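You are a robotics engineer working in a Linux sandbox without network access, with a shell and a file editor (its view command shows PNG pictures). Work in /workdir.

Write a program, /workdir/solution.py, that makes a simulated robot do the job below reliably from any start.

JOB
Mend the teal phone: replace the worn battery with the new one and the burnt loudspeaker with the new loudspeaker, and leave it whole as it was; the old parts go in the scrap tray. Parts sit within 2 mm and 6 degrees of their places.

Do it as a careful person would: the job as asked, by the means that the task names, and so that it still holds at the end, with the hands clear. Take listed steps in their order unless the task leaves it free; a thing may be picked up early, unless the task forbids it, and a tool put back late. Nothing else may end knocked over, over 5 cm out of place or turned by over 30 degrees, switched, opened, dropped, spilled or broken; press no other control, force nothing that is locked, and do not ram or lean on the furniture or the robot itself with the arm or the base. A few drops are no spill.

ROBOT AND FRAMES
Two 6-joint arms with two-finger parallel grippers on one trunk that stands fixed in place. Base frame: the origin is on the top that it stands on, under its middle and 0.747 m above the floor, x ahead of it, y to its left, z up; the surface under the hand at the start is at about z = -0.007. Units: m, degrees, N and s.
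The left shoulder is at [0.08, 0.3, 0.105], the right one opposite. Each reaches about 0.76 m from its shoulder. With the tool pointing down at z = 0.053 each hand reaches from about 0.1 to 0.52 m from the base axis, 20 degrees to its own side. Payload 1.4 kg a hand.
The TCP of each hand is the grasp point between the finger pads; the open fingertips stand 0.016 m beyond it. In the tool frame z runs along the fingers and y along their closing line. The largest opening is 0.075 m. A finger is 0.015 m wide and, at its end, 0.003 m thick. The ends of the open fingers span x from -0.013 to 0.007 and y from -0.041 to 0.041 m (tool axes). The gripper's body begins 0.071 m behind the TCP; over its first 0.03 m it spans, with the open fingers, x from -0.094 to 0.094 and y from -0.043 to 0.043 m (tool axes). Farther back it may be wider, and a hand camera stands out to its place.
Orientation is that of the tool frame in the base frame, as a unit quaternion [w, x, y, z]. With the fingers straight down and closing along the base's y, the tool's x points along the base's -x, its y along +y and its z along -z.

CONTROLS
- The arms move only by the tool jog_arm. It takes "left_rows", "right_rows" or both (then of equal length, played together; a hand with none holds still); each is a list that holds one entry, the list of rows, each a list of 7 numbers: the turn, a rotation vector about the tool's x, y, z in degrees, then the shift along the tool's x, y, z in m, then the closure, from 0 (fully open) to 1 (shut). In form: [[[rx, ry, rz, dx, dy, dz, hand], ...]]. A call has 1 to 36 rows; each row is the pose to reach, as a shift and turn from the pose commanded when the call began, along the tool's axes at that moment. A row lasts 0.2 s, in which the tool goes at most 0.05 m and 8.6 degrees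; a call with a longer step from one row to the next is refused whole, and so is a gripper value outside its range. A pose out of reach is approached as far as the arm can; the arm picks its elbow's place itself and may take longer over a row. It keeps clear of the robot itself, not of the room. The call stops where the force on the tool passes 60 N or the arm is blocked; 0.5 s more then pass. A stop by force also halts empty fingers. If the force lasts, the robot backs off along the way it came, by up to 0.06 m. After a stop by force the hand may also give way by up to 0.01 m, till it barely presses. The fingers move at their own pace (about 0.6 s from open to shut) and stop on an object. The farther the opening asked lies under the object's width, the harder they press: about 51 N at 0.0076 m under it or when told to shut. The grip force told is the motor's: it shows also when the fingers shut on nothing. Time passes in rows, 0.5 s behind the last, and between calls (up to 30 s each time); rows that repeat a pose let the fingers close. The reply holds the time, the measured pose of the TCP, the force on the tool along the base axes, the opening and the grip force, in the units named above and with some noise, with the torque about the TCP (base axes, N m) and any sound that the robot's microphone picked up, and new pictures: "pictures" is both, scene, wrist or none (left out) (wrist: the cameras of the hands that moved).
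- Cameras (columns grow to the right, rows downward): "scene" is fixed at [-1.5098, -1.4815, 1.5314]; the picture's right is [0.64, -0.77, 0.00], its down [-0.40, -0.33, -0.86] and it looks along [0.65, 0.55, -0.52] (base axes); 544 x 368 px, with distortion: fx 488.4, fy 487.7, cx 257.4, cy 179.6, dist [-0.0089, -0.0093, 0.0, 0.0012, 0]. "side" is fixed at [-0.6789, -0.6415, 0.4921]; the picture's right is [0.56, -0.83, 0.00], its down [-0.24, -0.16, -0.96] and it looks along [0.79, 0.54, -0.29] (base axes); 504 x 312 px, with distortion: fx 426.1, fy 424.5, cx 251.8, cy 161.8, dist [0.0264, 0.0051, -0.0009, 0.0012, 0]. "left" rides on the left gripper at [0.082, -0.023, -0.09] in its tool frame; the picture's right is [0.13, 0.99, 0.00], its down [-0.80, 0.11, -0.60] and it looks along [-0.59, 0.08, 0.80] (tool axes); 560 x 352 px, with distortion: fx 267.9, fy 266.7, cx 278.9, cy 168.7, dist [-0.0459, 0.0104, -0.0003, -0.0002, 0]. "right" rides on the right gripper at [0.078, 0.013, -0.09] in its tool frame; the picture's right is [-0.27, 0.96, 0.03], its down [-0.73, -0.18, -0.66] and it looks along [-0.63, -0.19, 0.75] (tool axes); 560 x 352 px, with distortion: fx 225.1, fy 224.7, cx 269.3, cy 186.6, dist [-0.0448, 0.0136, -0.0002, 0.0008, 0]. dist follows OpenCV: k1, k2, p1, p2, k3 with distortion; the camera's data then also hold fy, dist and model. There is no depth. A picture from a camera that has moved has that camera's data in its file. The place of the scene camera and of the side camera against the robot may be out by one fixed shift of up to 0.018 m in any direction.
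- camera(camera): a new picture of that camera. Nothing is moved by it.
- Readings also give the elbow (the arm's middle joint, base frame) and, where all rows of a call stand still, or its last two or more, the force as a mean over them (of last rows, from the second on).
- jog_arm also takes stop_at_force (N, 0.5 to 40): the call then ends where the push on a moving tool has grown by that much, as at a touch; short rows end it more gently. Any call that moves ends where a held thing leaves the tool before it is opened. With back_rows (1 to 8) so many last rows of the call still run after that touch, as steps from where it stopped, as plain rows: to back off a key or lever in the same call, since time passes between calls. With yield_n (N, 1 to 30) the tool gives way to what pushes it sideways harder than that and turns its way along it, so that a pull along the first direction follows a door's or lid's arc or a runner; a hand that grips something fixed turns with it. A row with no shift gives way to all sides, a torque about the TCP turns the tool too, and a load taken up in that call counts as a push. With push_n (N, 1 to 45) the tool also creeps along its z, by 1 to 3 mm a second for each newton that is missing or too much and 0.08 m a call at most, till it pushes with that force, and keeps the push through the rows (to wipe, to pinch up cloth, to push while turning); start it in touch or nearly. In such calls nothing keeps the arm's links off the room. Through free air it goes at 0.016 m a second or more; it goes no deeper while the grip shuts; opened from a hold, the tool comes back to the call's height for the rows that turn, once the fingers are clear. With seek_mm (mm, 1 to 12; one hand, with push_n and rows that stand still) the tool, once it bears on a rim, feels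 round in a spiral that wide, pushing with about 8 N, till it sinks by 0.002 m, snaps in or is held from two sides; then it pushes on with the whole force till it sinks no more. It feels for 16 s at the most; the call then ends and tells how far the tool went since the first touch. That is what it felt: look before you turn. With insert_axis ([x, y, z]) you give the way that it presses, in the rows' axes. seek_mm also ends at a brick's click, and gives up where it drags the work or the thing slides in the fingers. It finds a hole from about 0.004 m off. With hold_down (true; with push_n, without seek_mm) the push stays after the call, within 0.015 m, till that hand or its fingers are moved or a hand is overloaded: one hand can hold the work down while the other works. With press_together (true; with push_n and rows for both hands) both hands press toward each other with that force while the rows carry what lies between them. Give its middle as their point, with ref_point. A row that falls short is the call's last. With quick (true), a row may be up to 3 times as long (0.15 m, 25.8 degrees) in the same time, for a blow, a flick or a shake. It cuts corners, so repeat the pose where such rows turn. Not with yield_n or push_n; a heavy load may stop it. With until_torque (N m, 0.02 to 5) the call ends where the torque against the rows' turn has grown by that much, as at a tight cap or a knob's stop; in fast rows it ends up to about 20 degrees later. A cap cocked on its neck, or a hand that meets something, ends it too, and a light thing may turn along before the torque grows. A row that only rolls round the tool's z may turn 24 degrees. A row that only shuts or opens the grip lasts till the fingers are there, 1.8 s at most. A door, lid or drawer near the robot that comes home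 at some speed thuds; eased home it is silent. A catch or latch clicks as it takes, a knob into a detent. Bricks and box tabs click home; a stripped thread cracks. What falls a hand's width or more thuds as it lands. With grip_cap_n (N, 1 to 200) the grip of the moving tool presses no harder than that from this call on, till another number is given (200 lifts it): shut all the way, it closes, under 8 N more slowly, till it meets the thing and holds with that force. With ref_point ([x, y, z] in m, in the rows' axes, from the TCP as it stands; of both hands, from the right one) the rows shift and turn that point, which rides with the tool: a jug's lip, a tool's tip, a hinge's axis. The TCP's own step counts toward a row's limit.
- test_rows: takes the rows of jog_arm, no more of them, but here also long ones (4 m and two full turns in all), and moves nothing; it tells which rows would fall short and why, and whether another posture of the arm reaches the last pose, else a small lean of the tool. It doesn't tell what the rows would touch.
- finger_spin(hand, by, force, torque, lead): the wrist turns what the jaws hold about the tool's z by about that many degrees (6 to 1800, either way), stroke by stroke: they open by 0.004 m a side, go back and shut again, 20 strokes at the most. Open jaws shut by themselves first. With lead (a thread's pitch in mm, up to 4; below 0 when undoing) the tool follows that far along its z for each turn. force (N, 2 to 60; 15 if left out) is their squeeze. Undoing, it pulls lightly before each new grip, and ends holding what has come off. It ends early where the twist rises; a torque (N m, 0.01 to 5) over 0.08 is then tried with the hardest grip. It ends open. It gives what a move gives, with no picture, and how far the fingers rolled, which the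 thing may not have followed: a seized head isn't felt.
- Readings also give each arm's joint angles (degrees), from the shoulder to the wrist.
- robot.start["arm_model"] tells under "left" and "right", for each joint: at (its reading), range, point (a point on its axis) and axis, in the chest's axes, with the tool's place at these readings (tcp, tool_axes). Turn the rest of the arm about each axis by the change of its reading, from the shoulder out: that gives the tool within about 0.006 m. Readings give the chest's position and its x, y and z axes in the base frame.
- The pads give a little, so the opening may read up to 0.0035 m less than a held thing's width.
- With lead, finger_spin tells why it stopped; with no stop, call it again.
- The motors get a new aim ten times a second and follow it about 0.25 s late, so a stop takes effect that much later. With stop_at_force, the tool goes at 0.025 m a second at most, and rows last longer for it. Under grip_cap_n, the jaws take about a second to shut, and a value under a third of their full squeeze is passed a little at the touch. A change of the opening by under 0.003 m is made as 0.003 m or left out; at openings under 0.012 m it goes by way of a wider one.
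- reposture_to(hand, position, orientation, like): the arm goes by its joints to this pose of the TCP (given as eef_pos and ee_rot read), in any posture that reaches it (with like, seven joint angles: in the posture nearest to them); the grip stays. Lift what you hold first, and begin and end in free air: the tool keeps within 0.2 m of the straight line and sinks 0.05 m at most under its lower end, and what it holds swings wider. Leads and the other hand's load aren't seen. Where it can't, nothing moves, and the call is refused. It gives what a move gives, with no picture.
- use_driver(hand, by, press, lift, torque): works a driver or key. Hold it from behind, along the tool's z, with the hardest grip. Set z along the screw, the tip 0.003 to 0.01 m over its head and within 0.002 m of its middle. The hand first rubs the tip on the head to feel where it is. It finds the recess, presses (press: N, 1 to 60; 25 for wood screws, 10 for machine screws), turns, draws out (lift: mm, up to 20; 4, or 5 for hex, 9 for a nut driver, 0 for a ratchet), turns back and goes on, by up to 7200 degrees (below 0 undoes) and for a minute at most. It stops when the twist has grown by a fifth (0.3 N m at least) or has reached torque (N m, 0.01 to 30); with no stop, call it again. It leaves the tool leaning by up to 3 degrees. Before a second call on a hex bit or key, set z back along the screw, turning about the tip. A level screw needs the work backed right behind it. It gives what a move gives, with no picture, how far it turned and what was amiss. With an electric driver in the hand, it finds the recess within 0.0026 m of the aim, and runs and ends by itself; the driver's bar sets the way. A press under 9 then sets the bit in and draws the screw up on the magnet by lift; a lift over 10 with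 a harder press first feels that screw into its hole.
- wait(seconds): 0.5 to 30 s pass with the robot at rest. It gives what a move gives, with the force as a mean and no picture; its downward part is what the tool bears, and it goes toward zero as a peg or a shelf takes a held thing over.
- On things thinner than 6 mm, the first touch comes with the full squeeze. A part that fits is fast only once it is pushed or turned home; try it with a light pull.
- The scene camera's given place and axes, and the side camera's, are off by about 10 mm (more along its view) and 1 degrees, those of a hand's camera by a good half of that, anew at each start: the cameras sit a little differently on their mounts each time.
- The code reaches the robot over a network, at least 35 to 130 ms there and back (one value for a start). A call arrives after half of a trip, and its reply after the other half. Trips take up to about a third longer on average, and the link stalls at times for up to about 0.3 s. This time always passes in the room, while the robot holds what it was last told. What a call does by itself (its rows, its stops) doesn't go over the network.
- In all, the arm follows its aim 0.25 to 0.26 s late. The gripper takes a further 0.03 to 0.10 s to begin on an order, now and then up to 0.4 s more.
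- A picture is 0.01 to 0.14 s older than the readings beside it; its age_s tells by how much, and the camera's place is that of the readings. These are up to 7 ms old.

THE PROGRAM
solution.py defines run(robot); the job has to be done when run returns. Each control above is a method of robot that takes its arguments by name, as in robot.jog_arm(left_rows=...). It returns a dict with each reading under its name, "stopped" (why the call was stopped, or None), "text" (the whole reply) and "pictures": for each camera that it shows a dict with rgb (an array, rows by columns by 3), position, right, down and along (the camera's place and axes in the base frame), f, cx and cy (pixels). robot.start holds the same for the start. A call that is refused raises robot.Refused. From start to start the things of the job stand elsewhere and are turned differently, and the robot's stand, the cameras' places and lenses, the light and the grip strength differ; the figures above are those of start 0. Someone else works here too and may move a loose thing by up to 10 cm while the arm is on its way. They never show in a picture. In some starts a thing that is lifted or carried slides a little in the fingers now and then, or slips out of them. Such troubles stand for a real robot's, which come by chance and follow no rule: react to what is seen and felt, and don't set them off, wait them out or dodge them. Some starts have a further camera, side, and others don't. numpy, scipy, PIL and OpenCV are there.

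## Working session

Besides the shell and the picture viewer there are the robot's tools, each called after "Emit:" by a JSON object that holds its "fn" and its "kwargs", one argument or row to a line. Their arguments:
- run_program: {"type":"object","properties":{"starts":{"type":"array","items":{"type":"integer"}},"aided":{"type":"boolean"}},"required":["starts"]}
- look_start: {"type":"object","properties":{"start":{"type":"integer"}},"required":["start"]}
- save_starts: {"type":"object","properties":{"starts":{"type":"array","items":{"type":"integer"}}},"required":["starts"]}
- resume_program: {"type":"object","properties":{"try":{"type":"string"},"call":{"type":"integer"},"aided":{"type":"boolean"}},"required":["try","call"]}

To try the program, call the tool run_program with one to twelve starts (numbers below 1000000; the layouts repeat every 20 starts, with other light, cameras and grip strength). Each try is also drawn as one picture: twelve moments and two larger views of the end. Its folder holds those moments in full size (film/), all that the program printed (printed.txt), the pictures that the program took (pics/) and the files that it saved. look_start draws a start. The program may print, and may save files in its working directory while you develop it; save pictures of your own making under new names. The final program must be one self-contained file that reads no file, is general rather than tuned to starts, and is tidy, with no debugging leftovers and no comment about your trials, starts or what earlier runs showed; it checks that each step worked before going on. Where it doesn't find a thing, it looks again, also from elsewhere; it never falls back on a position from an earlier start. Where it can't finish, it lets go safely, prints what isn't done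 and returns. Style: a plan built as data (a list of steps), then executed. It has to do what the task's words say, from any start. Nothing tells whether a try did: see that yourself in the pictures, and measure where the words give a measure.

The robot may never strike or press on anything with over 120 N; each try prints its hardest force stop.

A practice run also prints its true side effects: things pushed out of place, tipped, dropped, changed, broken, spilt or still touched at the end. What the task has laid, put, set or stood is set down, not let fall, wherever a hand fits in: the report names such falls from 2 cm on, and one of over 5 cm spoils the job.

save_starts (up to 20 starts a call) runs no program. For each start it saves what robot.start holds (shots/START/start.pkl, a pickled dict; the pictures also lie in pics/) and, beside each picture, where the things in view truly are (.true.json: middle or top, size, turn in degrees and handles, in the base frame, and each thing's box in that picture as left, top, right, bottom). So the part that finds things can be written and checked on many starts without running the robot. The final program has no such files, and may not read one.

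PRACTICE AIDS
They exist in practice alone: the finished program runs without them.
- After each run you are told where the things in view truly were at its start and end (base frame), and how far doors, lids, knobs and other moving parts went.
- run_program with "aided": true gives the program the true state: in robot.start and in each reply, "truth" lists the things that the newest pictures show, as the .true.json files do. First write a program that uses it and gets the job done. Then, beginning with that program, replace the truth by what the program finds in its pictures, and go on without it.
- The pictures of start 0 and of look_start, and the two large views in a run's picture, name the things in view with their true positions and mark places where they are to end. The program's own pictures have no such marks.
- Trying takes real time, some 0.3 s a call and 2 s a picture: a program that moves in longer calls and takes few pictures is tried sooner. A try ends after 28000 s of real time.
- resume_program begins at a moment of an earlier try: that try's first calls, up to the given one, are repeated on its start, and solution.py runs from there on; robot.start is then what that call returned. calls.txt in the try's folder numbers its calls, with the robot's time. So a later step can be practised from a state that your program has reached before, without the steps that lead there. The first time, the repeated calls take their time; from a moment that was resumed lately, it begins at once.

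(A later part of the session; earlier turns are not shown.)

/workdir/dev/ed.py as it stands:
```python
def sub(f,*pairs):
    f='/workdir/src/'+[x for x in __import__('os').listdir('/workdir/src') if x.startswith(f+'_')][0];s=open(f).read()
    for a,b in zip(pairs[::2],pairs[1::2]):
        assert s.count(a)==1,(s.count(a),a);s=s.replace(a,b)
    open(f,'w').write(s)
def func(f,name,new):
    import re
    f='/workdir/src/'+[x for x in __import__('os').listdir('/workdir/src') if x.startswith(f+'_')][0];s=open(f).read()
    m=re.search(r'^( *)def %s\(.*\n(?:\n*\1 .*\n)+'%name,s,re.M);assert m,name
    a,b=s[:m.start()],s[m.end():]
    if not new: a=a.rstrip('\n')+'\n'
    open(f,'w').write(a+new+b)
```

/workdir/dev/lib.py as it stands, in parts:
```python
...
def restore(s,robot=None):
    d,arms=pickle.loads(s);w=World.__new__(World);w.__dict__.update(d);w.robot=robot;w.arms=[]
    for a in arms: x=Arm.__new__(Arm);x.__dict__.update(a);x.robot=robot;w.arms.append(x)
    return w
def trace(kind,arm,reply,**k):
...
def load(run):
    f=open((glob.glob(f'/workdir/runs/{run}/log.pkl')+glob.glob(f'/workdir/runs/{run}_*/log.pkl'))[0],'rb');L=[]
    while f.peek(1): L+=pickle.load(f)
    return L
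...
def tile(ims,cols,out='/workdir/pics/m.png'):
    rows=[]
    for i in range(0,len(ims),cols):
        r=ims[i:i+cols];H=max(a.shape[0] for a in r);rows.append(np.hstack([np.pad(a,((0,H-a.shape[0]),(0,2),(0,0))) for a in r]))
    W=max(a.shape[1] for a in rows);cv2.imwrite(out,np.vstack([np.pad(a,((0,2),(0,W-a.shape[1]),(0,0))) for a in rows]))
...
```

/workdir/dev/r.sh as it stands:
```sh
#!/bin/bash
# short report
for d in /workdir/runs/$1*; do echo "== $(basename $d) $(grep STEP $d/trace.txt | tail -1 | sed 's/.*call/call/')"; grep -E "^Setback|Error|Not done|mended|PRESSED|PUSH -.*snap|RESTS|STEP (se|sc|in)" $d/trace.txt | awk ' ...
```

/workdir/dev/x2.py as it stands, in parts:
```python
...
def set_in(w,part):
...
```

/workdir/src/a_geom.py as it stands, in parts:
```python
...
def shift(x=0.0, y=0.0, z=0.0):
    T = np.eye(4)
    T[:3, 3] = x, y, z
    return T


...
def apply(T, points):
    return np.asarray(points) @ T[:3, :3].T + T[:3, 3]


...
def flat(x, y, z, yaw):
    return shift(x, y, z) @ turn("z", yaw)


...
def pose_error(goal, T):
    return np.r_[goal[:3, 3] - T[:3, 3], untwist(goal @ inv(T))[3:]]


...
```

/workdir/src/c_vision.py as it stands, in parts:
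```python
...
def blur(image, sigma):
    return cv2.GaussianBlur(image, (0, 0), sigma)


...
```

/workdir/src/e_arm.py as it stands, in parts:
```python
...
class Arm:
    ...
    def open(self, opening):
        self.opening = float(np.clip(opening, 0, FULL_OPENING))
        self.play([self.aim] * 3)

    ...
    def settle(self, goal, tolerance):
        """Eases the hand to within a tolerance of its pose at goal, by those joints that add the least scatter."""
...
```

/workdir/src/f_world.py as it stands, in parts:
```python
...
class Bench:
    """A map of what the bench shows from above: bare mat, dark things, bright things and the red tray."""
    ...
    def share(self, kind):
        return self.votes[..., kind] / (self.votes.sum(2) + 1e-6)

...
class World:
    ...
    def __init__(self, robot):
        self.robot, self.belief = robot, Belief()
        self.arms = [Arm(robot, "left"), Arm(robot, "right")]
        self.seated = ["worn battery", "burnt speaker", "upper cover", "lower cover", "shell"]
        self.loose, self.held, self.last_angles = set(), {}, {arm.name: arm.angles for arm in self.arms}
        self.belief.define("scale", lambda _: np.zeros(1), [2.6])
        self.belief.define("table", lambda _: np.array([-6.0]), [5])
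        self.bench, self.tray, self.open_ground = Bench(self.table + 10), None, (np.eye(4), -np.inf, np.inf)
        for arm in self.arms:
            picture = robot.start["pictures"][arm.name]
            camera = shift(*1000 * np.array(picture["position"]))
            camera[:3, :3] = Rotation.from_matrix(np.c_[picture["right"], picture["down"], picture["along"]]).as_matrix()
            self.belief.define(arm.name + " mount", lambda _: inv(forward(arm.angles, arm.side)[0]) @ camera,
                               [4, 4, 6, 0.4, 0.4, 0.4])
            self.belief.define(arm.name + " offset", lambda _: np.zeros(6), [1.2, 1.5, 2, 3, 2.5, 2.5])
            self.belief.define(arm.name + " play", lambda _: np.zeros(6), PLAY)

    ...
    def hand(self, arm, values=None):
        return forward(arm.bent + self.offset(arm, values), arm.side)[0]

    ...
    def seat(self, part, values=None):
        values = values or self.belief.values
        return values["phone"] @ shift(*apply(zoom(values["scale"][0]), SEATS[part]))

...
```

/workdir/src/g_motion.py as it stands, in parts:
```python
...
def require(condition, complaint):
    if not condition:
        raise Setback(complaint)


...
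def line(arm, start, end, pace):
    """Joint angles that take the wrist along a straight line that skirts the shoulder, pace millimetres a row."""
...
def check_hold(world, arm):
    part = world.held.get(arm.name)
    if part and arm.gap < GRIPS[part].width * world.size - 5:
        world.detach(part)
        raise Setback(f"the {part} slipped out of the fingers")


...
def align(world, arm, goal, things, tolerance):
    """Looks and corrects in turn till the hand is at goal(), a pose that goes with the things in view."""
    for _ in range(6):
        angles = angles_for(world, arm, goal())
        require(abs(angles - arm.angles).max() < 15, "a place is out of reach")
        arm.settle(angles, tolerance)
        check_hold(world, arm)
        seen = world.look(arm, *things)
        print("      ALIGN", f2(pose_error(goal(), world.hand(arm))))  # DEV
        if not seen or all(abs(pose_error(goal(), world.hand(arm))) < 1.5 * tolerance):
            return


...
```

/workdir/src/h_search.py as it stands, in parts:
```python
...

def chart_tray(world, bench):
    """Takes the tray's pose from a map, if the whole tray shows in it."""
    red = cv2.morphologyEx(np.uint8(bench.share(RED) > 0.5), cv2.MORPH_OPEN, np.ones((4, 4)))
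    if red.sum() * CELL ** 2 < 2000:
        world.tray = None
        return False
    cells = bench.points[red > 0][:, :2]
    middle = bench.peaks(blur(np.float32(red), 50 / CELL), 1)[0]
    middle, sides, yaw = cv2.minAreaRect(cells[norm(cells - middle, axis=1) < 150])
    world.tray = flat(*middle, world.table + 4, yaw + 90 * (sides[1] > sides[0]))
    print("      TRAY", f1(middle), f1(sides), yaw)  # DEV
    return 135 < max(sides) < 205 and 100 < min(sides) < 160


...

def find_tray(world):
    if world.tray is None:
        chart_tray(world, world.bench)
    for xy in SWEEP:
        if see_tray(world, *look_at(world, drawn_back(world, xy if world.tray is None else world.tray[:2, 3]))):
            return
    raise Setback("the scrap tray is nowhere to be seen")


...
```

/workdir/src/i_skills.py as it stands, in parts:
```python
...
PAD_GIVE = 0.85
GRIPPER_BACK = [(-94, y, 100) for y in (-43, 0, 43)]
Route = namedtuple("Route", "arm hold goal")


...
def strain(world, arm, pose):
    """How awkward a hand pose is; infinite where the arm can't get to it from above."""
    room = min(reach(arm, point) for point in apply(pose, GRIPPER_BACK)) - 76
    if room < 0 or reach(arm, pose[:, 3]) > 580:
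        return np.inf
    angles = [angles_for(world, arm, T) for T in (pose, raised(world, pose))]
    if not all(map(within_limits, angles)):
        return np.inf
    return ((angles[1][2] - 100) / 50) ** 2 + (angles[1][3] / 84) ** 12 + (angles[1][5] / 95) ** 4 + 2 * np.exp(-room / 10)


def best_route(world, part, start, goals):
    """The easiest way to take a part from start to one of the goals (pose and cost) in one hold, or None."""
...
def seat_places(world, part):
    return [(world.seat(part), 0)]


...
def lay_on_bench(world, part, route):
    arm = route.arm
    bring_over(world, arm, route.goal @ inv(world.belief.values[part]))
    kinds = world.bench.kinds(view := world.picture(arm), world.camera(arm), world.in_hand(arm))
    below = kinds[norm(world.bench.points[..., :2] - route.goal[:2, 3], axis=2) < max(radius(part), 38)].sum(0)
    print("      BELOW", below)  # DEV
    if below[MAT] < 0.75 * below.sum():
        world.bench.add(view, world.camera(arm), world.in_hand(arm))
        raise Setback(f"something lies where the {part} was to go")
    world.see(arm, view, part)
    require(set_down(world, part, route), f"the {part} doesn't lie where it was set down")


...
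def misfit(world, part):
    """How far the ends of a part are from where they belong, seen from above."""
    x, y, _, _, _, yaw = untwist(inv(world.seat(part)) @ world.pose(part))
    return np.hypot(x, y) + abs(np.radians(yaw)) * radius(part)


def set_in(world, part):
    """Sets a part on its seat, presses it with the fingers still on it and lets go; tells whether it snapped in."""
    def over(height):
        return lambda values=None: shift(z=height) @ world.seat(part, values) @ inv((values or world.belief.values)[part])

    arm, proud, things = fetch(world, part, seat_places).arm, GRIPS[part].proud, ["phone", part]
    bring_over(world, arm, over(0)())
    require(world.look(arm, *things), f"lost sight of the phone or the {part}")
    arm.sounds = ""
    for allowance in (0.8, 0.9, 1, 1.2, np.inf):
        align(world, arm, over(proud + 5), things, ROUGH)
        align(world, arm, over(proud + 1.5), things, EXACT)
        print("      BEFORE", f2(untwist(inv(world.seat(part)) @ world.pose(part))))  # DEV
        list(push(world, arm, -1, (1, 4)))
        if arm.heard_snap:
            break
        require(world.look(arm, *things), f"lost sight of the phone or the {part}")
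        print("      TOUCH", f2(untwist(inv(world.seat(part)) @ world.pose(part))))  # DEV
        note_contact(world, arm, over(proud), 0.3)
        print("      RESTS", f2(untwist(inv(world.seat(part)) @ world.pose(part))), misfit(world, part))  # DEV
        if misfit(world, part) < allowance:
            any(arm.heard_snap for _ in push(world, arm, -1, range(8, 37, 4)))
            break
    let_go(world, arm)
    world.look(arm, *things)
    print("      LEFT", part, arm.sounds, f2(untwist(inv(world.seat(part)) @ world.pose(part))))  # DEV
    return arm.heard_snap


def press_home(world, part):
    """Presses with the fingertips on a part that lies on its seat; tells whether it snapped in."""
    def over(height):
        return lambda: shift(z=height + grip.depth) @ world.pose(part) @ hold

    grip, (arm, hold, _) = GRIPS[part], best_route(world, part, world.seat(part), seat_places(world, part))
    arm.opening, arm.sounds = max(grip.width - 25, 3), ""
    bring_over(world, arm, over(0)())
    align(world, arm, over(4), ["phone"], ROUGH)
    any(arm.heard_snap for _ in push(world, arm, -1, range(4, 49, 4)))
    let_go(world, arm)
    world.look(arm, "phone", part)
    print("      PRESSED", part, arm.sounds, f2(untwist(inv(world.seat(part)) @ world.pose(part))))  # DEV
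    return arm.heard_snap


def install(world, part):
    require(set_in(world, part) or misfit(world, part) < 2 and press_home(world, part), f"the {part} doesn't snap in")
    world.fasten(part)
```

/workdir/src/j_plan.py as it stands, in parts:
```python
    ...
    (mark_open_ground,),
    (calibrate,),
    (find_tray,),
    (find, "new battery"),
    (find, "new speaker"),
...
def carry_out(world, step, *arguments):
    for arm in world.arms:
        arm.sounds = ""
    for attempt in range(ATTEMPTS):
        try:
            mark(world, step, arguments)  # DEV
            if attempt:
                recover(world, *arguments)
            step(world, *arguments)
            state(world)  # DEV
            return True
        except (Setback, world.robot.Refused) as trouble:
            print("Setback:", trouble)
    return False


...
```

View /workdir/pics/m.png

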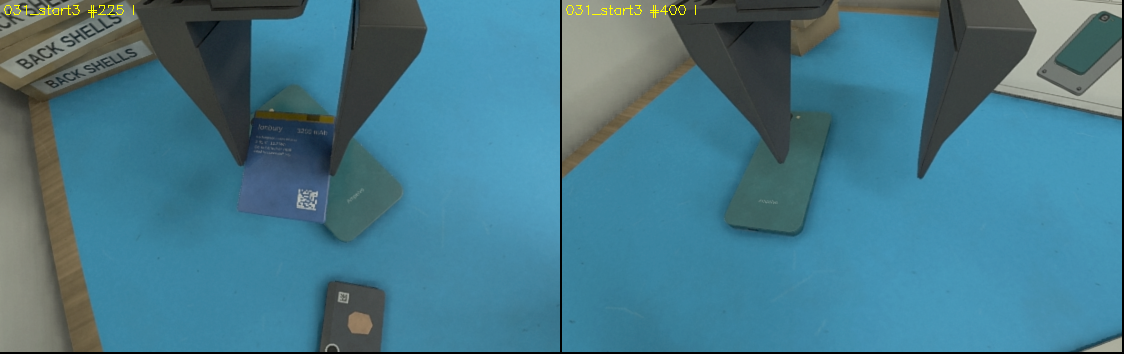

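```bash
cd /workdir/dev; grep -h BELOW ../runs/02[79]*/trace.txt ../runs/031*/trace.txt | tr -d '[].' | awk '{printf "%d/%d ",$3+$4+$5,$2+$3+$4+$5}'; echo; cat > edge.py <<'E'
from lib import *
import json
def truth(s):
    for k in (s,s%20+60):
        T={}
        for f in glob.glob(f'/workdir/shots/{k}/pics/*.true.json'):
            d=json.load(open(f))
            for t in (d if isinstance(d,list) else d.get('things',[])): T[t['name']]=t
        if 'leaflet' in T: return T['leaflet']
ims=[]
for r in sys.argv[1:]:
    L=load(r);s=int(r.split('start')[1]);t=truth(s)
    F=flat(*np.array(t['centre'][:2])*1000,0,t['yaw']+90)@shift(-t['size'][1]*500);hw=t['size'][0]*500
    w=restore([e for e in L if e['kind']=='step' and e['step'][0]=='find_tray'][0]['world']);b=w.bench
    im=np.uint8(b.votes/(b.votes.sum(2,keepdims=True)+1e-6)@np.array([[200,120,0],[40,40,40],[230,230,230],[0,0,255]])).copy()
    ground=cv2.medianBlur(np.uint8(b.share(MAT)+b.share(RED)>0.5),7)
    edge=cv2.erode((b.points[...,0]*ground).max(1,keepdims=True),np.ones((21,1)))[:,0]
    for i,x in enumerate(edge): im[i,int(x/4)]=(0,255,0)
    P=(apply(F,[[0,-hw,0],[0,hw,0]])[:,:2]-b.points[0,0,:2])/4;cv2.line(im,*map(tuple,P.astype(int).tolist()),(255,0,255))
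    best=(1e9,0)
    for e in L:
        if e['kind']=='picture' and e['call']>35:
            w=restore(e['world']);a=[a for a in w.arms if a.name==e['arm']][0];C=apply(inv(F)@w.hand(a),[(94,45,87),(94,-45,87)])
            for c in C:
                if abs(c[1])<hw+20: best=min(best,(round(0.4*(c[2]-w.table)-c[0]),e['call']))
    print(r,best,end='; ')
    im=np.ascontiguousarray(im.transpose(1,0,2)[::-1,::-1]);cv2.putText(im,str(s),(3,14),0,.5,(0,255,255));ims.append(im)
tile(ims,4)
E
python3 edge.py 027_start{0,1,13} 029_start{2,5,6,8,11} 031_start{3,4,9,12,14,15,16}
```

```text
0/241 0/187 0/261 0/116 0/149 0/237 0/232 0/237 0/174 0/231 0/254 0/291 0/201 0/265 0/234 0/174 0/232 0/230 0/153 0/217 0/304 0/213 0/275 0/172 0/176 0/220 0/224 0/170 0/244 0/78 0/228 0/211 0/274 0/227 0/158 0/230 0/195 0/202 0/234 0/299 0/181 0/232 0/252 0/154 0/232 0/98 0/243 0/180 0/154 0/230 0/176 0/170 0/234 0/68 0/304 0/200 0/247 15/56 0/46 0/211 0/169 0/248 0/239 0/257 0/218 0/266 0/130 0/197 0/219 0/254 
027_start0 (96, 116); 027_start1 (29, 285); 027_start13 (11, 405); 029_start2 (-2, 107); 029_start5 (63, 115); 029_start6 (-13, 351); 029_start8 (43, 112); 029_start11 (24, 115); 031_start3 (70, 355); 031_start4 (66, 109); 031_start9 (19, 335); 031_start12 (40, 108); 031_start14 (25, 315); 031_start15 (44, 103); 031_start16 (49, 105); 
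```

View /workdir/pics/m.png

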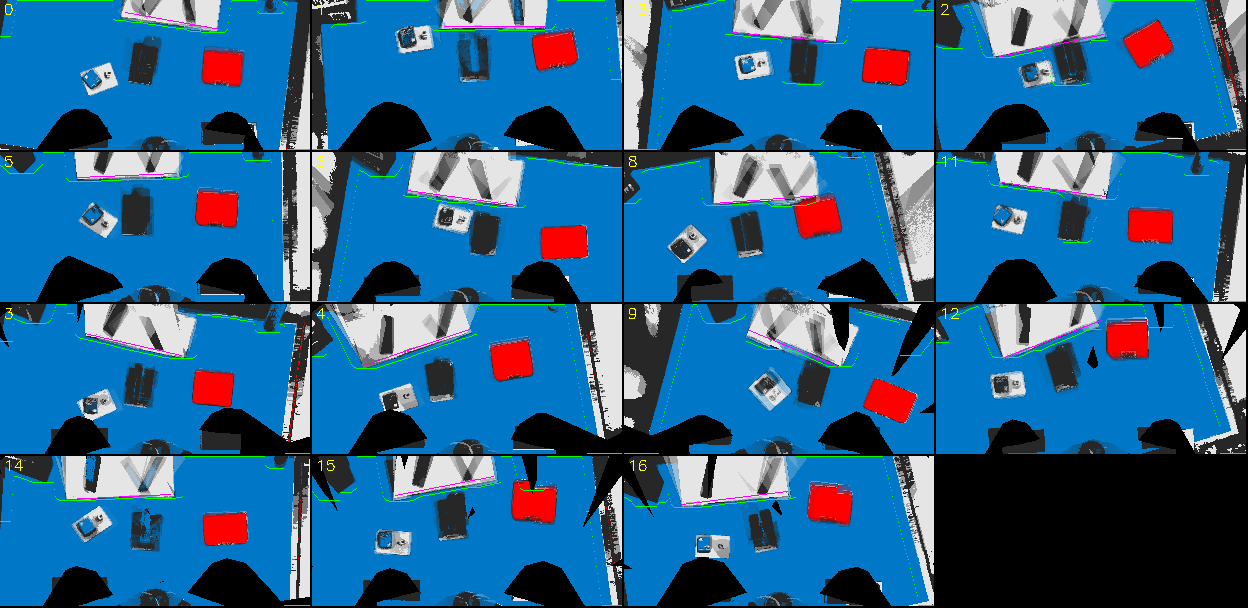

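```bash
cd /workdir/dev; python3 - <<'E'
from ed import *
sub('h','''def chart_tray(world, bench):''','''def mark_far_edge(world):
    """Notes how far each cell of the map lies past the bare mat's far edge, where the leaflet and the like rise."""
    bench, x = world.bench, world.bench.points[..., 0]
    ground = blur(bench.share(MAT) + bench.share(RED) - bench.share(DARK) - bench.share(BRIGHT), 2) > 0
    ground |= apply(inv(world.open_ground[0]), bench.points)[..., 0] < 100
    world.past_edge = x - cv2.erode((x * ground).max(1, keepdims=True), np.ones((15, 1)))


def chart_tray(world, bench):''')
sub('f','''        self.bench, self.tray, self.open_ground = Bench(self.table + 10), None, (np.eye(4), -np.inf, np.inf)
''','''        self.bench, self.tray = Bench(self.table + 10), None
        self.open_ground, self.past_edge = (np.eye(4), -np.inf, np.inf), None
''')
sub('j','''    (calibrate,),
''','''    (calibrate,),
    (mark_far_edge,),
''','''        except (Setback, world.robot.Refused) as trouble:
''','''        except (Setback, world.robot.Refused, np.linalg.LinAlgError, cv2.error) as trouble:
''')
sub('i','''GRIPPER_BACK = [(-94, y, 100) for y in (-43, 0, 43)]
''','''GRIPPER_BACK = [(-94, y, 100) for y in (-43, 0, 43)]
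GRIPPER_FRONT = [(94, y, 87) for y in (-45, 45)]
''','''    return ((angles[1][2] - 100) / 50) ** 2 + (angles[1][3] / 84) ** 12 + (angles[1][5] / 95) ** 4 + 2 * np.exp(-room / 10)
''','''    front, (_, _, elbow, wrist, _, roll) = apply(pose, GRIPPER_FRONT), angles[1]
    jut = max(world.bench.at(world.past_edge, front) - 0.4 * (front[:, 2] - world.table)) + 8
    posture = ((elbow - 100) / 50) ** 2 + (wrist / 84) ** 12 + (roll / 95) ** 4
    return posture + 2 * np.exp(-room / 10) + np.clip(jut / 6, 0, 12)
''','''    if below[MAT] < 0.75 * below.sum():''','''    if below[MAT] + 2 < 0.96 * below.sum():''',
'range(8, 37, 4)','range(8, 49, 4)','range(4, 49, 4)','range(4, 53, 4)',
'for allowance in (0.8, 0.9, 1, 1.2, np.inf):','for allowance in (0.9, 1.1, 1.3, 1.5, np.inf):',
'''    grip, (arm, hold, _) = GRIPS[part], best_route(world, part, world.seat(part), seat_places(world, part))
''','''    route = best_route(world, part, world.seat(part), seat_places(world, part))
    require(route, "the phone is out of reach")
    arm, hold, grip = route.arm, route.hold, GRIPS[part]
''',
'''    require(set_in(world, part) or misfit(world, part) < 2 and press_home(world, part), f"the {part} doesn't snap in")
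''','''    snapped = set_in(world, part) or any(misfit(world, part) < 2 and press_home(world, part) for _ in range(2))
    require(snapped, f"the {part} doesn't snap in")
''')
sub('g','''        arm.settle(angles, tolerance)
        check_hold(world, arm)
''','''        arm.settle(angles, tolerance)
        check_hold(world, arm)
        require(norm(pose_error(goal(), world.hand(arm))[:3]) < 6, f"something blocks the {arm.name} hand")
''')
E
cat > resid.py <<'E'
import glob,sys,numpy as np
# residual after a settle that ran out of taps
for d in sorted(sum([glob.glob(f'/workdir/runs/{r}*') for r in sys.argv[1:]],[])):
    n=0;out=[]
    for l in open(d+'/trace.txt'):
        t=l.split()
        if t and t[0]=='settle': n+=1;e=np.linalg.norm([float(x) for x in l.replace('-',' -').split()[1:4]])
        elif 'picture' in l:
            if n==8: out.append('%s:%.1f'%(t[0],e))
            n=0
    if out: print(d.split('/')[-1],' '.join(out))
E
python3 resid.py 029 031; rm -f ../runs/00*/log.pkl ../runs/01*/log.pkl
```

```text
029_start11 #86:1.1 #214:1.9 #314:1.1 #342:0.4 #382:1.0 #454:0.5 #463:0.5
029_start2 #137:1.0 #213:0.7 #303:0.6 #312:1.0 #354:0.6 #390:0.9
029_start3 #179:0.6
029_start5 #207:0.2 #276:0.3 #335:0.8 #409:0.4
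029_start6 #252:3.6 #261:3.3 #270:3.8 #279:3.4 #288:3.8 #297:3.3 #306:1.7 #315:1.7 #324:1.3 #333:1.6 #342:1.7 #351:2.1 #442:1.8 #451:3.8 #460:1.2 #475:4.0 #484:4.1 #493:4.2 #502:4.7 #570:3.0 #591:3.6 #603:0.5 #637:3.2
029_start7 #85:0.4 #144:0.3
029_start8 #218:2.3 #334:1.2 #409:0.5
029_start9 #86:0.8 #371:1.5 #397:3.1 #415:0.2 #465:2.7 #474:1.0
031_start12 #175:1.2 #304:1.0 #313:1.2 #322:1.0 #331:0.8 #346:0.4
031_start14 #111:2.2 #154:0.5 #262:0.6 #285:0.8 #352:0.6
031_start15 #103:0.8 #199:3.8 #282:0.8 #306:0.7
031_start16 #143:0.5 #370:1.6 #398:1.0 #407:1.9 #445:1.3
031_start3 #128:0.1 #352:1.0
031_start4 #324:0.5
031_start7 #158:0.4 #180:2.1 #241:0.8 #278:2.5
031_start9 #120:0.7 #232:0.5 #296:0.1 #332:1.4 #355:1.4 #391:0.7 #433:0.6
```

Emit:
{"fn": "run_program", "kwargs": {
  "starts": [17,18,19,30,2,6,7,33,21,28]
}}

```text
start 17: the program ran to its end; ended at 840 s after 515 calls; force stops 0; side effects: none; picture: runs/032_start17/film.png
truly, at the start (base frame, m): phone frame middle [0.355, 0.031, 0.031], turned -76.0 degrees; battery middle [0.196, 0.123, 0.012], turned 102.0 degrees; loudspeaker middle [0.2, 0.056, 0.012], turned 86.0 degrees; back shell middle [0.355, 0.031, 0.034], turned -76.0 degrees; scrap top [0.468, -0.242, 0.0], turned -61.0 degrees; scrap tray middle [0.468, -0.242, 0.008], turned -61.0 degrees; leaflet middle [0.592, 0.158, 0.131], turned -80.0 degrees; shell carton middle [0.477, 0.536, 0.078], turned -38.0 degrees; shell carton middle [0.475, 0.541, 0.046], turned -33.0 degrees; shell carton middle [0.473, 0.546, 0.013], turned -40.0 degrees; parts rest middle [0.198, 0.092, 0.003], turned -82.0 degrees; air duster can middle [0.729, -0.355, 0.093], turned -83.0 degrees
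truly, at the end (base frame, m): phone frame middle [0.355, 0.031, 0.031], turned -76.0 degrees; battery middle [0.349, 0.029, 0.034], turned -76.0 degrees; loudspeaker middle [0.306, 0.006, 0.034], turned -76.0 degrees; back shell middle [0.355, 0.031, 0.034], turned -76.0 degrees; worn battery middle [0.46, -0.22, 0.002], turned -120.0 degrees; burnt loudspeaker middle [0.494, -0.275, 0.002], turned 120.0 degrees; scrap top [0.468, -0.242, 0.0], turned -61.0 degrees; shell carton middle [0.477, 0.536, 0.078], turned -38.0 degrees; shell carton middle [0.475, 0.541, 0.046], turned -33.0 degrees; shell carton middle [0.473, 0.546, 0.013], turned -40.0 degrees; scrap tray middle [0.468, -0.242, 0.008], turned -61.0 degrees; parts rest middle [0.198, 0.092, 0.003], turned -82.0 degrees

start 18: the program ran to its end; ended at 731 s after 456 calls; force stops 0; side effects: none; picture: runs/032_start18/film.png
truly, at the start (base frame, m): phone frame middle [0.339, 0.04, 0.024], turned -85.0 degrees; battery middle [0.321, 0.209, 0.005], turned -33.0 degrees; loudspeaker middle [0.361, 0.154, 0.005], turned -52.0 degrees; back shell middle [0.339, 0.04, 0.027], turned -85.0 degrees; scrap top [0.37, -0.237, -0.006], turned -68.0 degrees; scrap tray middle [0.37, -0.237, 0.002], turned -68.0 degrees; parts rest middle [0.338, 0.184, -0.004], turned -45.0 degrees; leaflet middle [0.547, 0.176, 0.12], turned -84.0 degrees; air duster can middle [0.63, -0.418, 0.085], turned -104.0 degrees; shell carton middle [0.531, 0.563, 0.072], turned -130.0 degrees; shell carton middle [0.537, 0.565, 0.039], turned -125.0 degrees; shell carton middle [0.542, 0.567, 0.007], turned -132.0 degrees
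truly, at the end (base frame, m): phone frame middle [0.339, 0.04, 0.024], turned -85.0 degrees; battery middle [0.332, 0.04, 0.026], turned -85.0 degrees; loudspeaker middle [0.288, 0.024, 0.026], turned -85.0 degrees; back shell middle [0.339, 0.04, 0.027], turned -85.0 degrees; worn battery middle [0.363, -0.214, -0.004], turned -63.0 degrees; burnt loudspeaker middle [0.388, -0.274, -0.004], turned 148.0 degrees; scrap top [0.37, -0.237, -0.006], turned -68.0 degrees; scrap tray middle [0.37, -0.237, 0.002], turned -68.0 degrees; parts rest middle [0.338, 0.184, -0.004], turned -45.0 degrees; shell carton middle [0.531, 0.563, 0.072], turned -130.0 degrees; shell carton middle [0.537, 0.565, 0.039], turned -125.0 degrees; shell carton middle [0.542, 0.567, 0.007], turned -132.0 degrees; leaflet middle [0.547, 0.176, 0.12], turned -84.0 degrees; air duster can middle [0.63, -0.418, 0.085], turned -104.0 degrees

start 19: the program ran to its end; ended at 895 s after 549 calls; force stops 0; side effects: none; picture: runs/032_start19/film.png
truly, at the start (base frame, m): phone frame middle [0.35, 0.015, 0.026], turned -81.0 degrees; battery middle [0.182, 0.124, 0.007], turned -88.0 degrees; loudspeaker middle [0.199, 0.067, 0.007], turned 96.0 degrees; back shell middle [0.35, 0.015, 0.03], turned -81.0 degrees; scrap top [0.422, -0.255, -0.003], turned -83.0 degrees; scrap tray middle [0.422, -0.255, 0.005], turned -83.0 degrees; leaflet middle [0.577, 0.12, 0.122], turned -79.0 degrees; shell carton middle [0.512, 0.532, 0.084], turned -101.0 degrees; shell carton middle [0.516, 0.536, 0.047], turned -96.0 degrees; shell carton middle [0.52, 0.54, 0.011], turned -103.0 degrees; parts rest middle [0.189, 0.104, -0.001], turned -79.0 degrees; air duster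 can middle [0.745, -0.479, 0.078], turned -116.0 degrees
truly, at the end (base frame, m): phone frame middle [0.35, 0.015, 0.026], turned -81.0 degrees; battery middle [0.343, 0.013, 0.029], turned -81.0 degrees; loudspeaker middle [0.3, -0.006, 0.029], turned -80.0 degrees; back shell middle [0.35, 0.015, 0.03], turned -81.0 degrees; worn battery middle [0.43, -0.281, -0.001], turned -121.0 degrees; burnt loudspeaker middle [0.424, -0.218, -0.001], turned 149.0 degrees; scrap top [0.422, -0.255, -0.003], turned -83.0 degrees; scrap tray middle [0.422, -0.255, 0.005], turned -83.0 degrees; parts rest middle [0.189, 0.104, -0.001], turned -79.0 degrees; shell carton middle [0.512, 0.532, 0.084], turned -101.0 degrees; shell carton middle [0.516, 0.536, 0.047], turned -96.0 degrees; shell carton middle [0.52, 0.54, 0.011], turned -103.0 degrees

start 30: the program ran to its end; ended at 703 s after 429 calls; force stops 0; side effects: none; picture: runs/032_start30/film.png
truly, at the start (base frame, m): phone frame middle [0.288, -0.025, 0.025], turned -88.0 degrees; battery middle [0.227, 0.139, 0.006], turned 145.0 degrees; loudspeaker middle [0.265, 0.089, 0.006], turned -50.0 degrees; back shell middle [0.288, -0.025, 0.028], turned -88.0 degrees; scrap top [0.336, -0.323, -0.005], turned -74.0 degrees; scrap tray middle [0.336, -0.323, 0.003], turned -74.0 degrees; shell carton middle [0.541, 0.481, 0.082], turned -61.0 degrees; shell carton middle [0.541, 0.486, 0.045], turned -56.0 degrees; parts rest middle [0.243, 0.116, -0.003], turned -54.0 degrees; shell carton middle [0.541, 0.492, 0.009], turned -63.0 degrees; leaflet middle [0.521, -0.03, 0.127], turned -96.0 degrees; air duster can middle [0.593, -0.508, 0.081], turned -38.0 degrees
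truly, at the end (base frame, m): phone frame middle [0.288, -0.025, 0.025], turned -88.0 degrees; battery middle [0.281, -0.025, 0.028], turned -88.0 degrees; loudspeaker middle [0.235, -0.039, 0.028], turned -89.0 degrees; back shell middle [0.288, -0.025, 0.028], turned -88.0 degrees; worn battery middle [0.351, -0.348, -0.003], turned -88.0 degrees; burnt loudspeaker middle [0.332, -0.286, -0.003], turned -177.0 degrees; scrap top [0.336, -0.323, -0.005], turned -74.0 degrees; scrap tray middle [0.336, -0.323, 0.003], turned -74.0 degrees; parts rest middle [0.243, 0.116, -0.003], turned -54.0 degrees; shell carton middle [0.541, 0.481, 0.082], turned -61.0 degrees; shell carton middle [0.541, 0.486, 0.045], turned -56.0 degrees; shell carton middle [0.541, 0.492, 0.009], turned -63.0 degrees; air duster can middle [0.593, -0.508, 0.081], turned -38.0 degrees

start 2: the program ran to its end; ended at 845 s after 515 calls; force stops 0; side effects: none; picture: runs/032_start2/film.png
truly, at the start (base frame, m): phone frame middle [0.337, 0.072, 0.025], turned -77.0 degrees; battery middle [0.295, 0.229, 0.007], turned -76.0 degrees; loudspeaker middle [0.298, 0.168, 0.007], turned -78.0 degrees; back shell middle [0.337, 0.072, 0.029], turned -77.0 degrees; scrap top [0.414, -0.232, -0.005], turned -60.0 degrees; leaflet middle [0.515, 0.185, 0.131], turned -78.0 degrees; scrap tray middle [0.414, -0.232, 0.003], turned -60.0 degrees; parts rest middle [0.296, 0.204, -0.002], turned -77.0 degrees; air duster can middle [0.725, -0.353, 0.088], turned -66.0 degrees; shell carton middle [0.47, 0.598, 0.073], turned -104.0 degrees; shell carton middle [0.474, 0.601, 0.04], turned -99.0 degrees; shell carton middle [0.478, 0.605, 0.008], turned -106.0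 degrees
truly, at the end (base frame, m): phone frame middle [0.337, 0.072, 0.025], turned -77.0 degrees; battery middle [0.33, 0.071, 0.028], turned -77.0 degrees; back shell middle [0.337, 0.072, 0.029], turned -78.0 degrees; worn battery middle [0.402, -0.212, -0.002], turned -91.0 degrees; burnt loudspeaker middle [0.434, -0.267, -0.002], turned -90.0 degrees; scrap top [0.414, -0.232, -0.005], turned -60.0 degrees; parts rest middle [0.296, 0.204, -0.002], turned -77.0 degrees; scrap tray middle [0.414, -0.232, 0.003], turned -60.0 degrees; shell carton middle [0.47, 0.598, 0.073], turned -104.0 degrees; shell carton middle [0.474, 0.601, 0.04], turned -99.0 degrees; shell carton middle [0.478, 0.605, 0.008], turned -106.0 degrees; leaflet middle [0.515, 0.185, 0.131], turned -78.0 degrees

start 6: the program ran to its end; ended at 685 s after 420 calls; force stops 0; side effects: none; picture: runs/032_start6/film.png
truly, at the start (base frame, m): phone frame middle [0.266, -0.076, 0.028], turned -98.0 degrees; battery middle [0.343, 0.081, 0.009], turned 80.0 degrees; loudspeaker middle [0.329, 0.016, 0.009], turned 70.0 degrees; back shell middle [0.266, -0.076, 0.031], turned -98.0 degrees; scrap top [0.231, -0.387, -0.001], turned -87.0 degrees; shell carton middle [0.587, 0.381, 0.083], turned -119.0 degrees; shell carton middle [0.592, 0.384, 0.048], turned -114.0 degrees; scrap tray middle [0.231, -0.387, 0.007], turned -87.0 degrees; shell carton middle [0.597, 0.387, 0.013], turned -121.0 degrees; parts rest middle [0.34, 0.053, 0.001], turned -103.0 degrees; leaflet middle [0.516, 0.006, 0.134], turned -98.0 degrees; air duster can middle [0.511, -0.671, 0.087], turned -138.0 degrees
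truly, at the end (base frame, m): phone frame middle [0.266, -0.076, 0.028], turned -98.0 degrees; battery middle [0.26, -0.075, 0.031], turned -97.0 degrees; large board cover middle [0.308, -0.081, 0.031], turned -98.0 degrees; narrow bottom cover middle [0.215, -0.069, 0.031], turned -97.0 degrees; back shell middle [0.266, -0.076, 0.031], turned -97.0 degrees; worn battery middle [0.231, -0.41, 0.001], turned -119.0 degrees; burnt loudspeaker middle [0.231, -0.345, 0.001], turned 91.0 degrees; scrap top [0.231, -0.387, -0.001], turned -87.0 degrees; scrap tray middle [0.231, -0.387, 0.007], turned -87.0 degrees; parts rest middle [0.34, 0.053, 0.001], turned -103.0 degrees; shell carton middle [0.587, 0.381, 0.083], turned -119.0 degrees; shell carton middle [0.592, 0.384, 0.048], turned -114.0 degrees; shell carton middle [0.597, 0.387, 0.013], turned -121.0 degrees; air duster can middle [0.511, -0.671, 0.087], turned -138.0 degrees

start 7: the program ran to its end; ended at 2068 s after 1270 calls; force stops 0; side effects: none; picture: runs/032_start7/film.png
truly, at the start (base frame, m): phone frame middle [0.354, 0.109, 0.032], turned -81.0 degrees; battery middle [0.269, 0.351, 0.014], turned 121.0 degrees; loudspeaker middle [0.279, 0.289, 0.014], turned 79.0 degrees; back shell middle [0.354, 0.109, 0.035], turned -81.0 degrees; scrap top [0.411, -0.192, 0.004], turned -85.0 degrees; scrap tray middle [0.411, -0.192, 0.012], turned -85.0 degrees; parts rest middle [0.271, 0.322, 0.006], turned -75.0 degrees; leaflet middle [0.62, 0.208, 0.142], turned -83.0 degrees; shell carton middle [0.523, 0.623, 0.09], turned -93.0 degrees; air duster can middle [0.755, -0.331, 0.084], turned -87.0 degrees; shell carton middle [0.526, 0.628, 0.054], turned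 -88.0 degrees; shell carton middle [0.529, 0.633, 0.018], turned -95.0 degrees
truly, at the end (base frame, m): phone frame middle [0.354, 0.109, 0.032], turned -81.0 degrees; battery middle [0.347, 0.108, 0.034], turned -81.0 degrees; loudspeaker middle [0.306, 0.089, 0.034], turned -81.0 degrees; large board cover middle [0.394, 0.115, 0.035], turned -81.0 degrees; narrow bottom cover middle [0.304, 0.101, 0.035], turned -81.0 degrees; back shell middle [0.172, 0.03, 0.004], turned -137.0 degrees; worn battery middle [0.411, -0.168, 0.006], turned -62.0 degrees; burnt loudspeaker middle [0.41, -0.234, 0.006], turned -153.0 degrees; scrap top [0.411, -0.192, 0.004], turned -85.0 degrees; parts rest middle [0.271, 0.322, 0.006], turned -75.0 degrees; scrap tray middle [0.411, -0.192, 0.012], turned -85.0 degrees; shell carton middle [0.523, 0.623, 0.09], turned -93.0 degrees; shell carton middle [0.526, 0.628, 0.054], turned -88.0 degrees; shell carton middle [0.529, 0.633, 0.018], turned -95.0 degrees

start 33: the program ran to its end; ended at 677 s after 437 calls; force stops 0; side effects: none; picture: runs/032_start33/film.png
truly, at the start (base frame, m): phone frame middle [0.343, -0.093, 0.028], turned -94.0 degrees; battery middle [0.333, 0.131, 0.011], turned -74.0 degrees; loudspeaker middle [0.338, 0.073, 0.011], turned 106.0 degrees; back shell middle [0.343, -0.093, 0.031], turned -94.0 degrees; scrap top [0.324, -0.414, 0.0], turned -95.0 degrees; scrap tray middle [0.324, -0.414, 0.009], turned -95.0 degrees; parts rest middle [0.337, 0.108, 0.002], turned -79.0 degrees; shell carton middle [0.631, 0.373, 0.083], turned -75.0 degrees; shell carton middle [0.633, 0.379, 0.048], turned -70.0 degrees; shell carton middle [0.634, 0.385, 0.014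], turned -77.0 degrees; leaflet middle [0.547, -0.023, 0.126], turned -95.0 degrees; air duster can middle [0.586, -0.589, 0.082], turned -44.0 degrees
truly, at the end (base frame, m): phone frame middle [0.343, -0.093, 0.028], turned -94.0 degrees; battery middle [0.337, -0.093, 0.031], turned -95.0 degrees; loudspeaker middle [0.292, -0.101, 0.031], turned -94.0 degrees; large board cover middle [0.384, -0.097, 0.031], turned -95.0 degrees; narrow bottom cover middle [0.293, -0.09, 0.031], turned -94.0 degrees; back shell middle [0.343, -0.093, 0.031], turned -94.0 degrees; worn battery middle [0.328, -0.389, 0.002], turned -90.0 degrees; burnt loudspeaker middle [0.32, -0.452, 0.002], turned -180.0 degrees; scrap top [0.324, -0.414, 0.0], turned -95.0 degrees; scrap tray middle [0.324, -0.414, 0.009], turned -95.0 degrees; parts rest middle [0.337, 0.107, 0.002], turned -79.0 degrees; shell carton middle [0.631, 0.373, 0.083], turned -75.0 degrees; shell carton middle [0.633, 0.379, 0.048], turned -70.0 degrees

start 21: the program ran to its end; ended at 915 s after 561 calls; force stops 0; side effects: none; picture: runs/032_start21/film.png
truly, at the start (base frame, m): phone frame middle [0.359, -0.029, 0.033], turned -87.0 degrees; battery middle [0.454, 0.221, 0.013], turned -79.0 degrees; loudspeaker middle [0.461, 0.158, 0.013], turned -87.0 degrees; back shell middle [0.359, -0.029, 0.036], turned -87.0 degrees; scrap top [0.387, -0.347, 0.002], turned -80.0 degrees; scrap tray middle [0.387, -0.347, 0.01], turned -80.0 degrees; parts rest middle [0.455, 0.193, 0.005], turned -82.0 degrees; leaflet middle [0.584, -0.111, 0.125], turned -90.0 degrees; shell carton middle [0.574, 0.495, 0.081], turned -86.0 degrees; shell carton middle [0.577, 0.5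, 0.048], turned -81.0 degrees; shell carton middle [0.579, 0.505, 0.015], turned -88.0 degrees
truly, at the end (base frame, m): phone frame middle [0.359, -0.029, 0.033], turned -87.0 degrees; battery middle [0.352, -0.029, 0.035], turned -87.0 degrees; loudspeaker middle [0.305, -0.044, 0.035], turned -88.0 degrees; back shell middle [0.359, -0.029, 0.036], turned -87.0 degrees; worn battery middle [0.381, -0.326, 0.004], turned -64.0 degrees; burnt loudspeaker middle [0.392, -0.391, 0.004], turned -153.0 degrees; scrap top [0.387, -0.347, 0.002], turned -80.0 degrees; scrap tray middle [0.387, -0.347, 0.01], turned -80.0 degrees; parts rest middle [0.455, 0.193, 0.005], turned -82.0 degrees; shell carton middle [0.574, 0.495, 0.081], turned -86.0 degrees; shell carton middle [0.577, 0.5, 0.048], turned -81.0 degrees; shell carton middle [0.579, 0.505, 0.015], turned -88.0 degrees

start 28: the program ran to its end; ended at 698 s after 451 calls; force stops 0; side effects: none; picture: runs/032_start28/film.png
truly, at the start (base frame, m): phone frame middle [0.264, 0.128, 0.026], turned -79.0 degrees; battery middle [0.206, 0.385, 0.007], turned -49.0 degrees; loudspeaker middle [0.259, 0.343, 0.007], turned -50.0 degrees; back shell middle [0.264, 0.128, 0.03], turned -79.0 degrees; scrap top [0.342, -0.162, -0.004], turned -79.0 degrees; scrap tray middle [0.342, -0.162, 0.005], turned -79.0 degrees; parts rest middle [0.23, 0.369, -0.002], turned -45.0 degrees; air duster can middle [0.641, -0.308, 0.085], turned -104.0 degrees; leaflet middle [0.526, 0.061, 0.126], turned -91.0 degrees; shell carton middle [0.442, 0.653, 0.08], turned -45.0 degrees; shell carton middle [0.441, 0.659, 0.045], turned -40.0 degrees; shell carton middle [0.439, 0.665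, 0.01], turned -47.0 degrees
truly, at the end (base frame, m): phone frame middle [0.264, 0.128, 0.026], turned -79.0 degrees; battery middle [0.257, 0.126, 0.029], turned -79.0 degrees; back shell middle [0.264, 0.128, 0.03], turned -79.0 degrees; worn battery middle [0.338, -0.14, -0.002], turned -61.0 degrees; burnt loudspeaker middle [0.357, -0.202, -0.002], turned -150.0 degrees; scrap top [0.342, -0.162, -0.004], turned -79.0 degrees; parts rest middle [0.23, 0.369, -0.002], turned -45.0 degrees; scrap tray middle [0.342, -0.162, 0.005], turned -79.0 degrees; shell carton middle [0.442, 0.653, 0.08], turned -45.0 degrees; shell carton middle [0.441, 0.659, 0.045], turned -40.0 degrees; shell carton middle [0.439, 0.665, 0.01], turned -47.0 degrees; air duster can middle [0.641, -0.308, 0.085], turned -104.0 degrees
```

```bash
cd /workdir/dev; ./r.sh 032; grep -c -E "leant|out of reach|stopped" ../runs/032*/trace.txt | grep -v ':0'
```

```text
== 032_start17 call 510 cpu 49
0.5 [36] [4] 0.1 [40] 0.6 [32] 0.1 [16] The phone is mended.
== 032_start18 call 451 cpu 39
0.6 [44] 0.5 [8] 0.3 [28] 0.7 [12] 0.4 [12] The phone is mended.
== 032_start19 call 544 cpu 64
0.7 [8] 
  STEP install ['new speaker'] call 283: Setback: lost sight of the new speaker

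  STEP install ['new speaker'] call 293: Setback: lost sight of the new speaker
0.4 [32] 0.5 [28] 0.7 [12] 0.5 [40] The phone is mended.
== 032_start2 call 510 cpu 46
0.3 [12] 1.7 0.5 [12] 0.2 [8] 0.6 [8] 0.8 [40] The phone is mended.
== 032_start21 call 556 cpu 53
0.6 [16] 1.0 1.3 1.3 [36] [4] [4] 1.0 0.6 [20] The phone is mended.
== 032_start28 call 446 cpu 43
0.5 [8] 0.4 [8] 0.1 [24] 0.2 [36] 0.6 [20] The phone is mended.
== 032_start30 call 424 cpu 42

  STEP set_aside ['shell'] call 52: Setback: the shell slipped out of the fingers
0.4 [20] 0.3 [8] 0.6 [8] 0.5 [16] 0.2 [20] The phone is mended.
== 032_start33 call 432 cpu 42
0.2 [12] 0.5 [40] 0.7 [8] 0.7 [12] 0.4 [8] The phone is mended.
== 032_start6 call 415 cpu 41
0.3 [12] [4] 0.4 [8] 0.8 [8] 0.4 [12] The phone is mended.
== 032_start7 call 1265 cpu 78

  STEP scrap ['burnt speaker'] call 203: Setback: the fingers missed the burnt speaker
0.7 [12] 0.5 [36] 0.8 [28] 
  STEP install ['lower cover'] call 445: Setback: the lower cover isn't where it was
0.8 [20] 
  STEP install ['shell'] call 510: Setback: the fingers sit badly on the shell

  STEP install ['shell'] call 624: Setback: the fingers sit badly on the shell

  STEP install ['shell'] call 747: Setback: the fingers sit badly on the shell

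  STEP install ['shell'] call 870: Setback: the fingers sit badly on the shell

  STEP install ['shell'] call 989: Setback: the fingers sit badly on the shell

  STEP install ['shell'] call 1112: Setback: the fingers sit badly on the shell

  STEP install ['shell'] call 1235: Setback: something blocks the left hand
Not done: install shell
../runs/032_start30/trace.txt:1
../runs/032_start7/trace.txt:1
```

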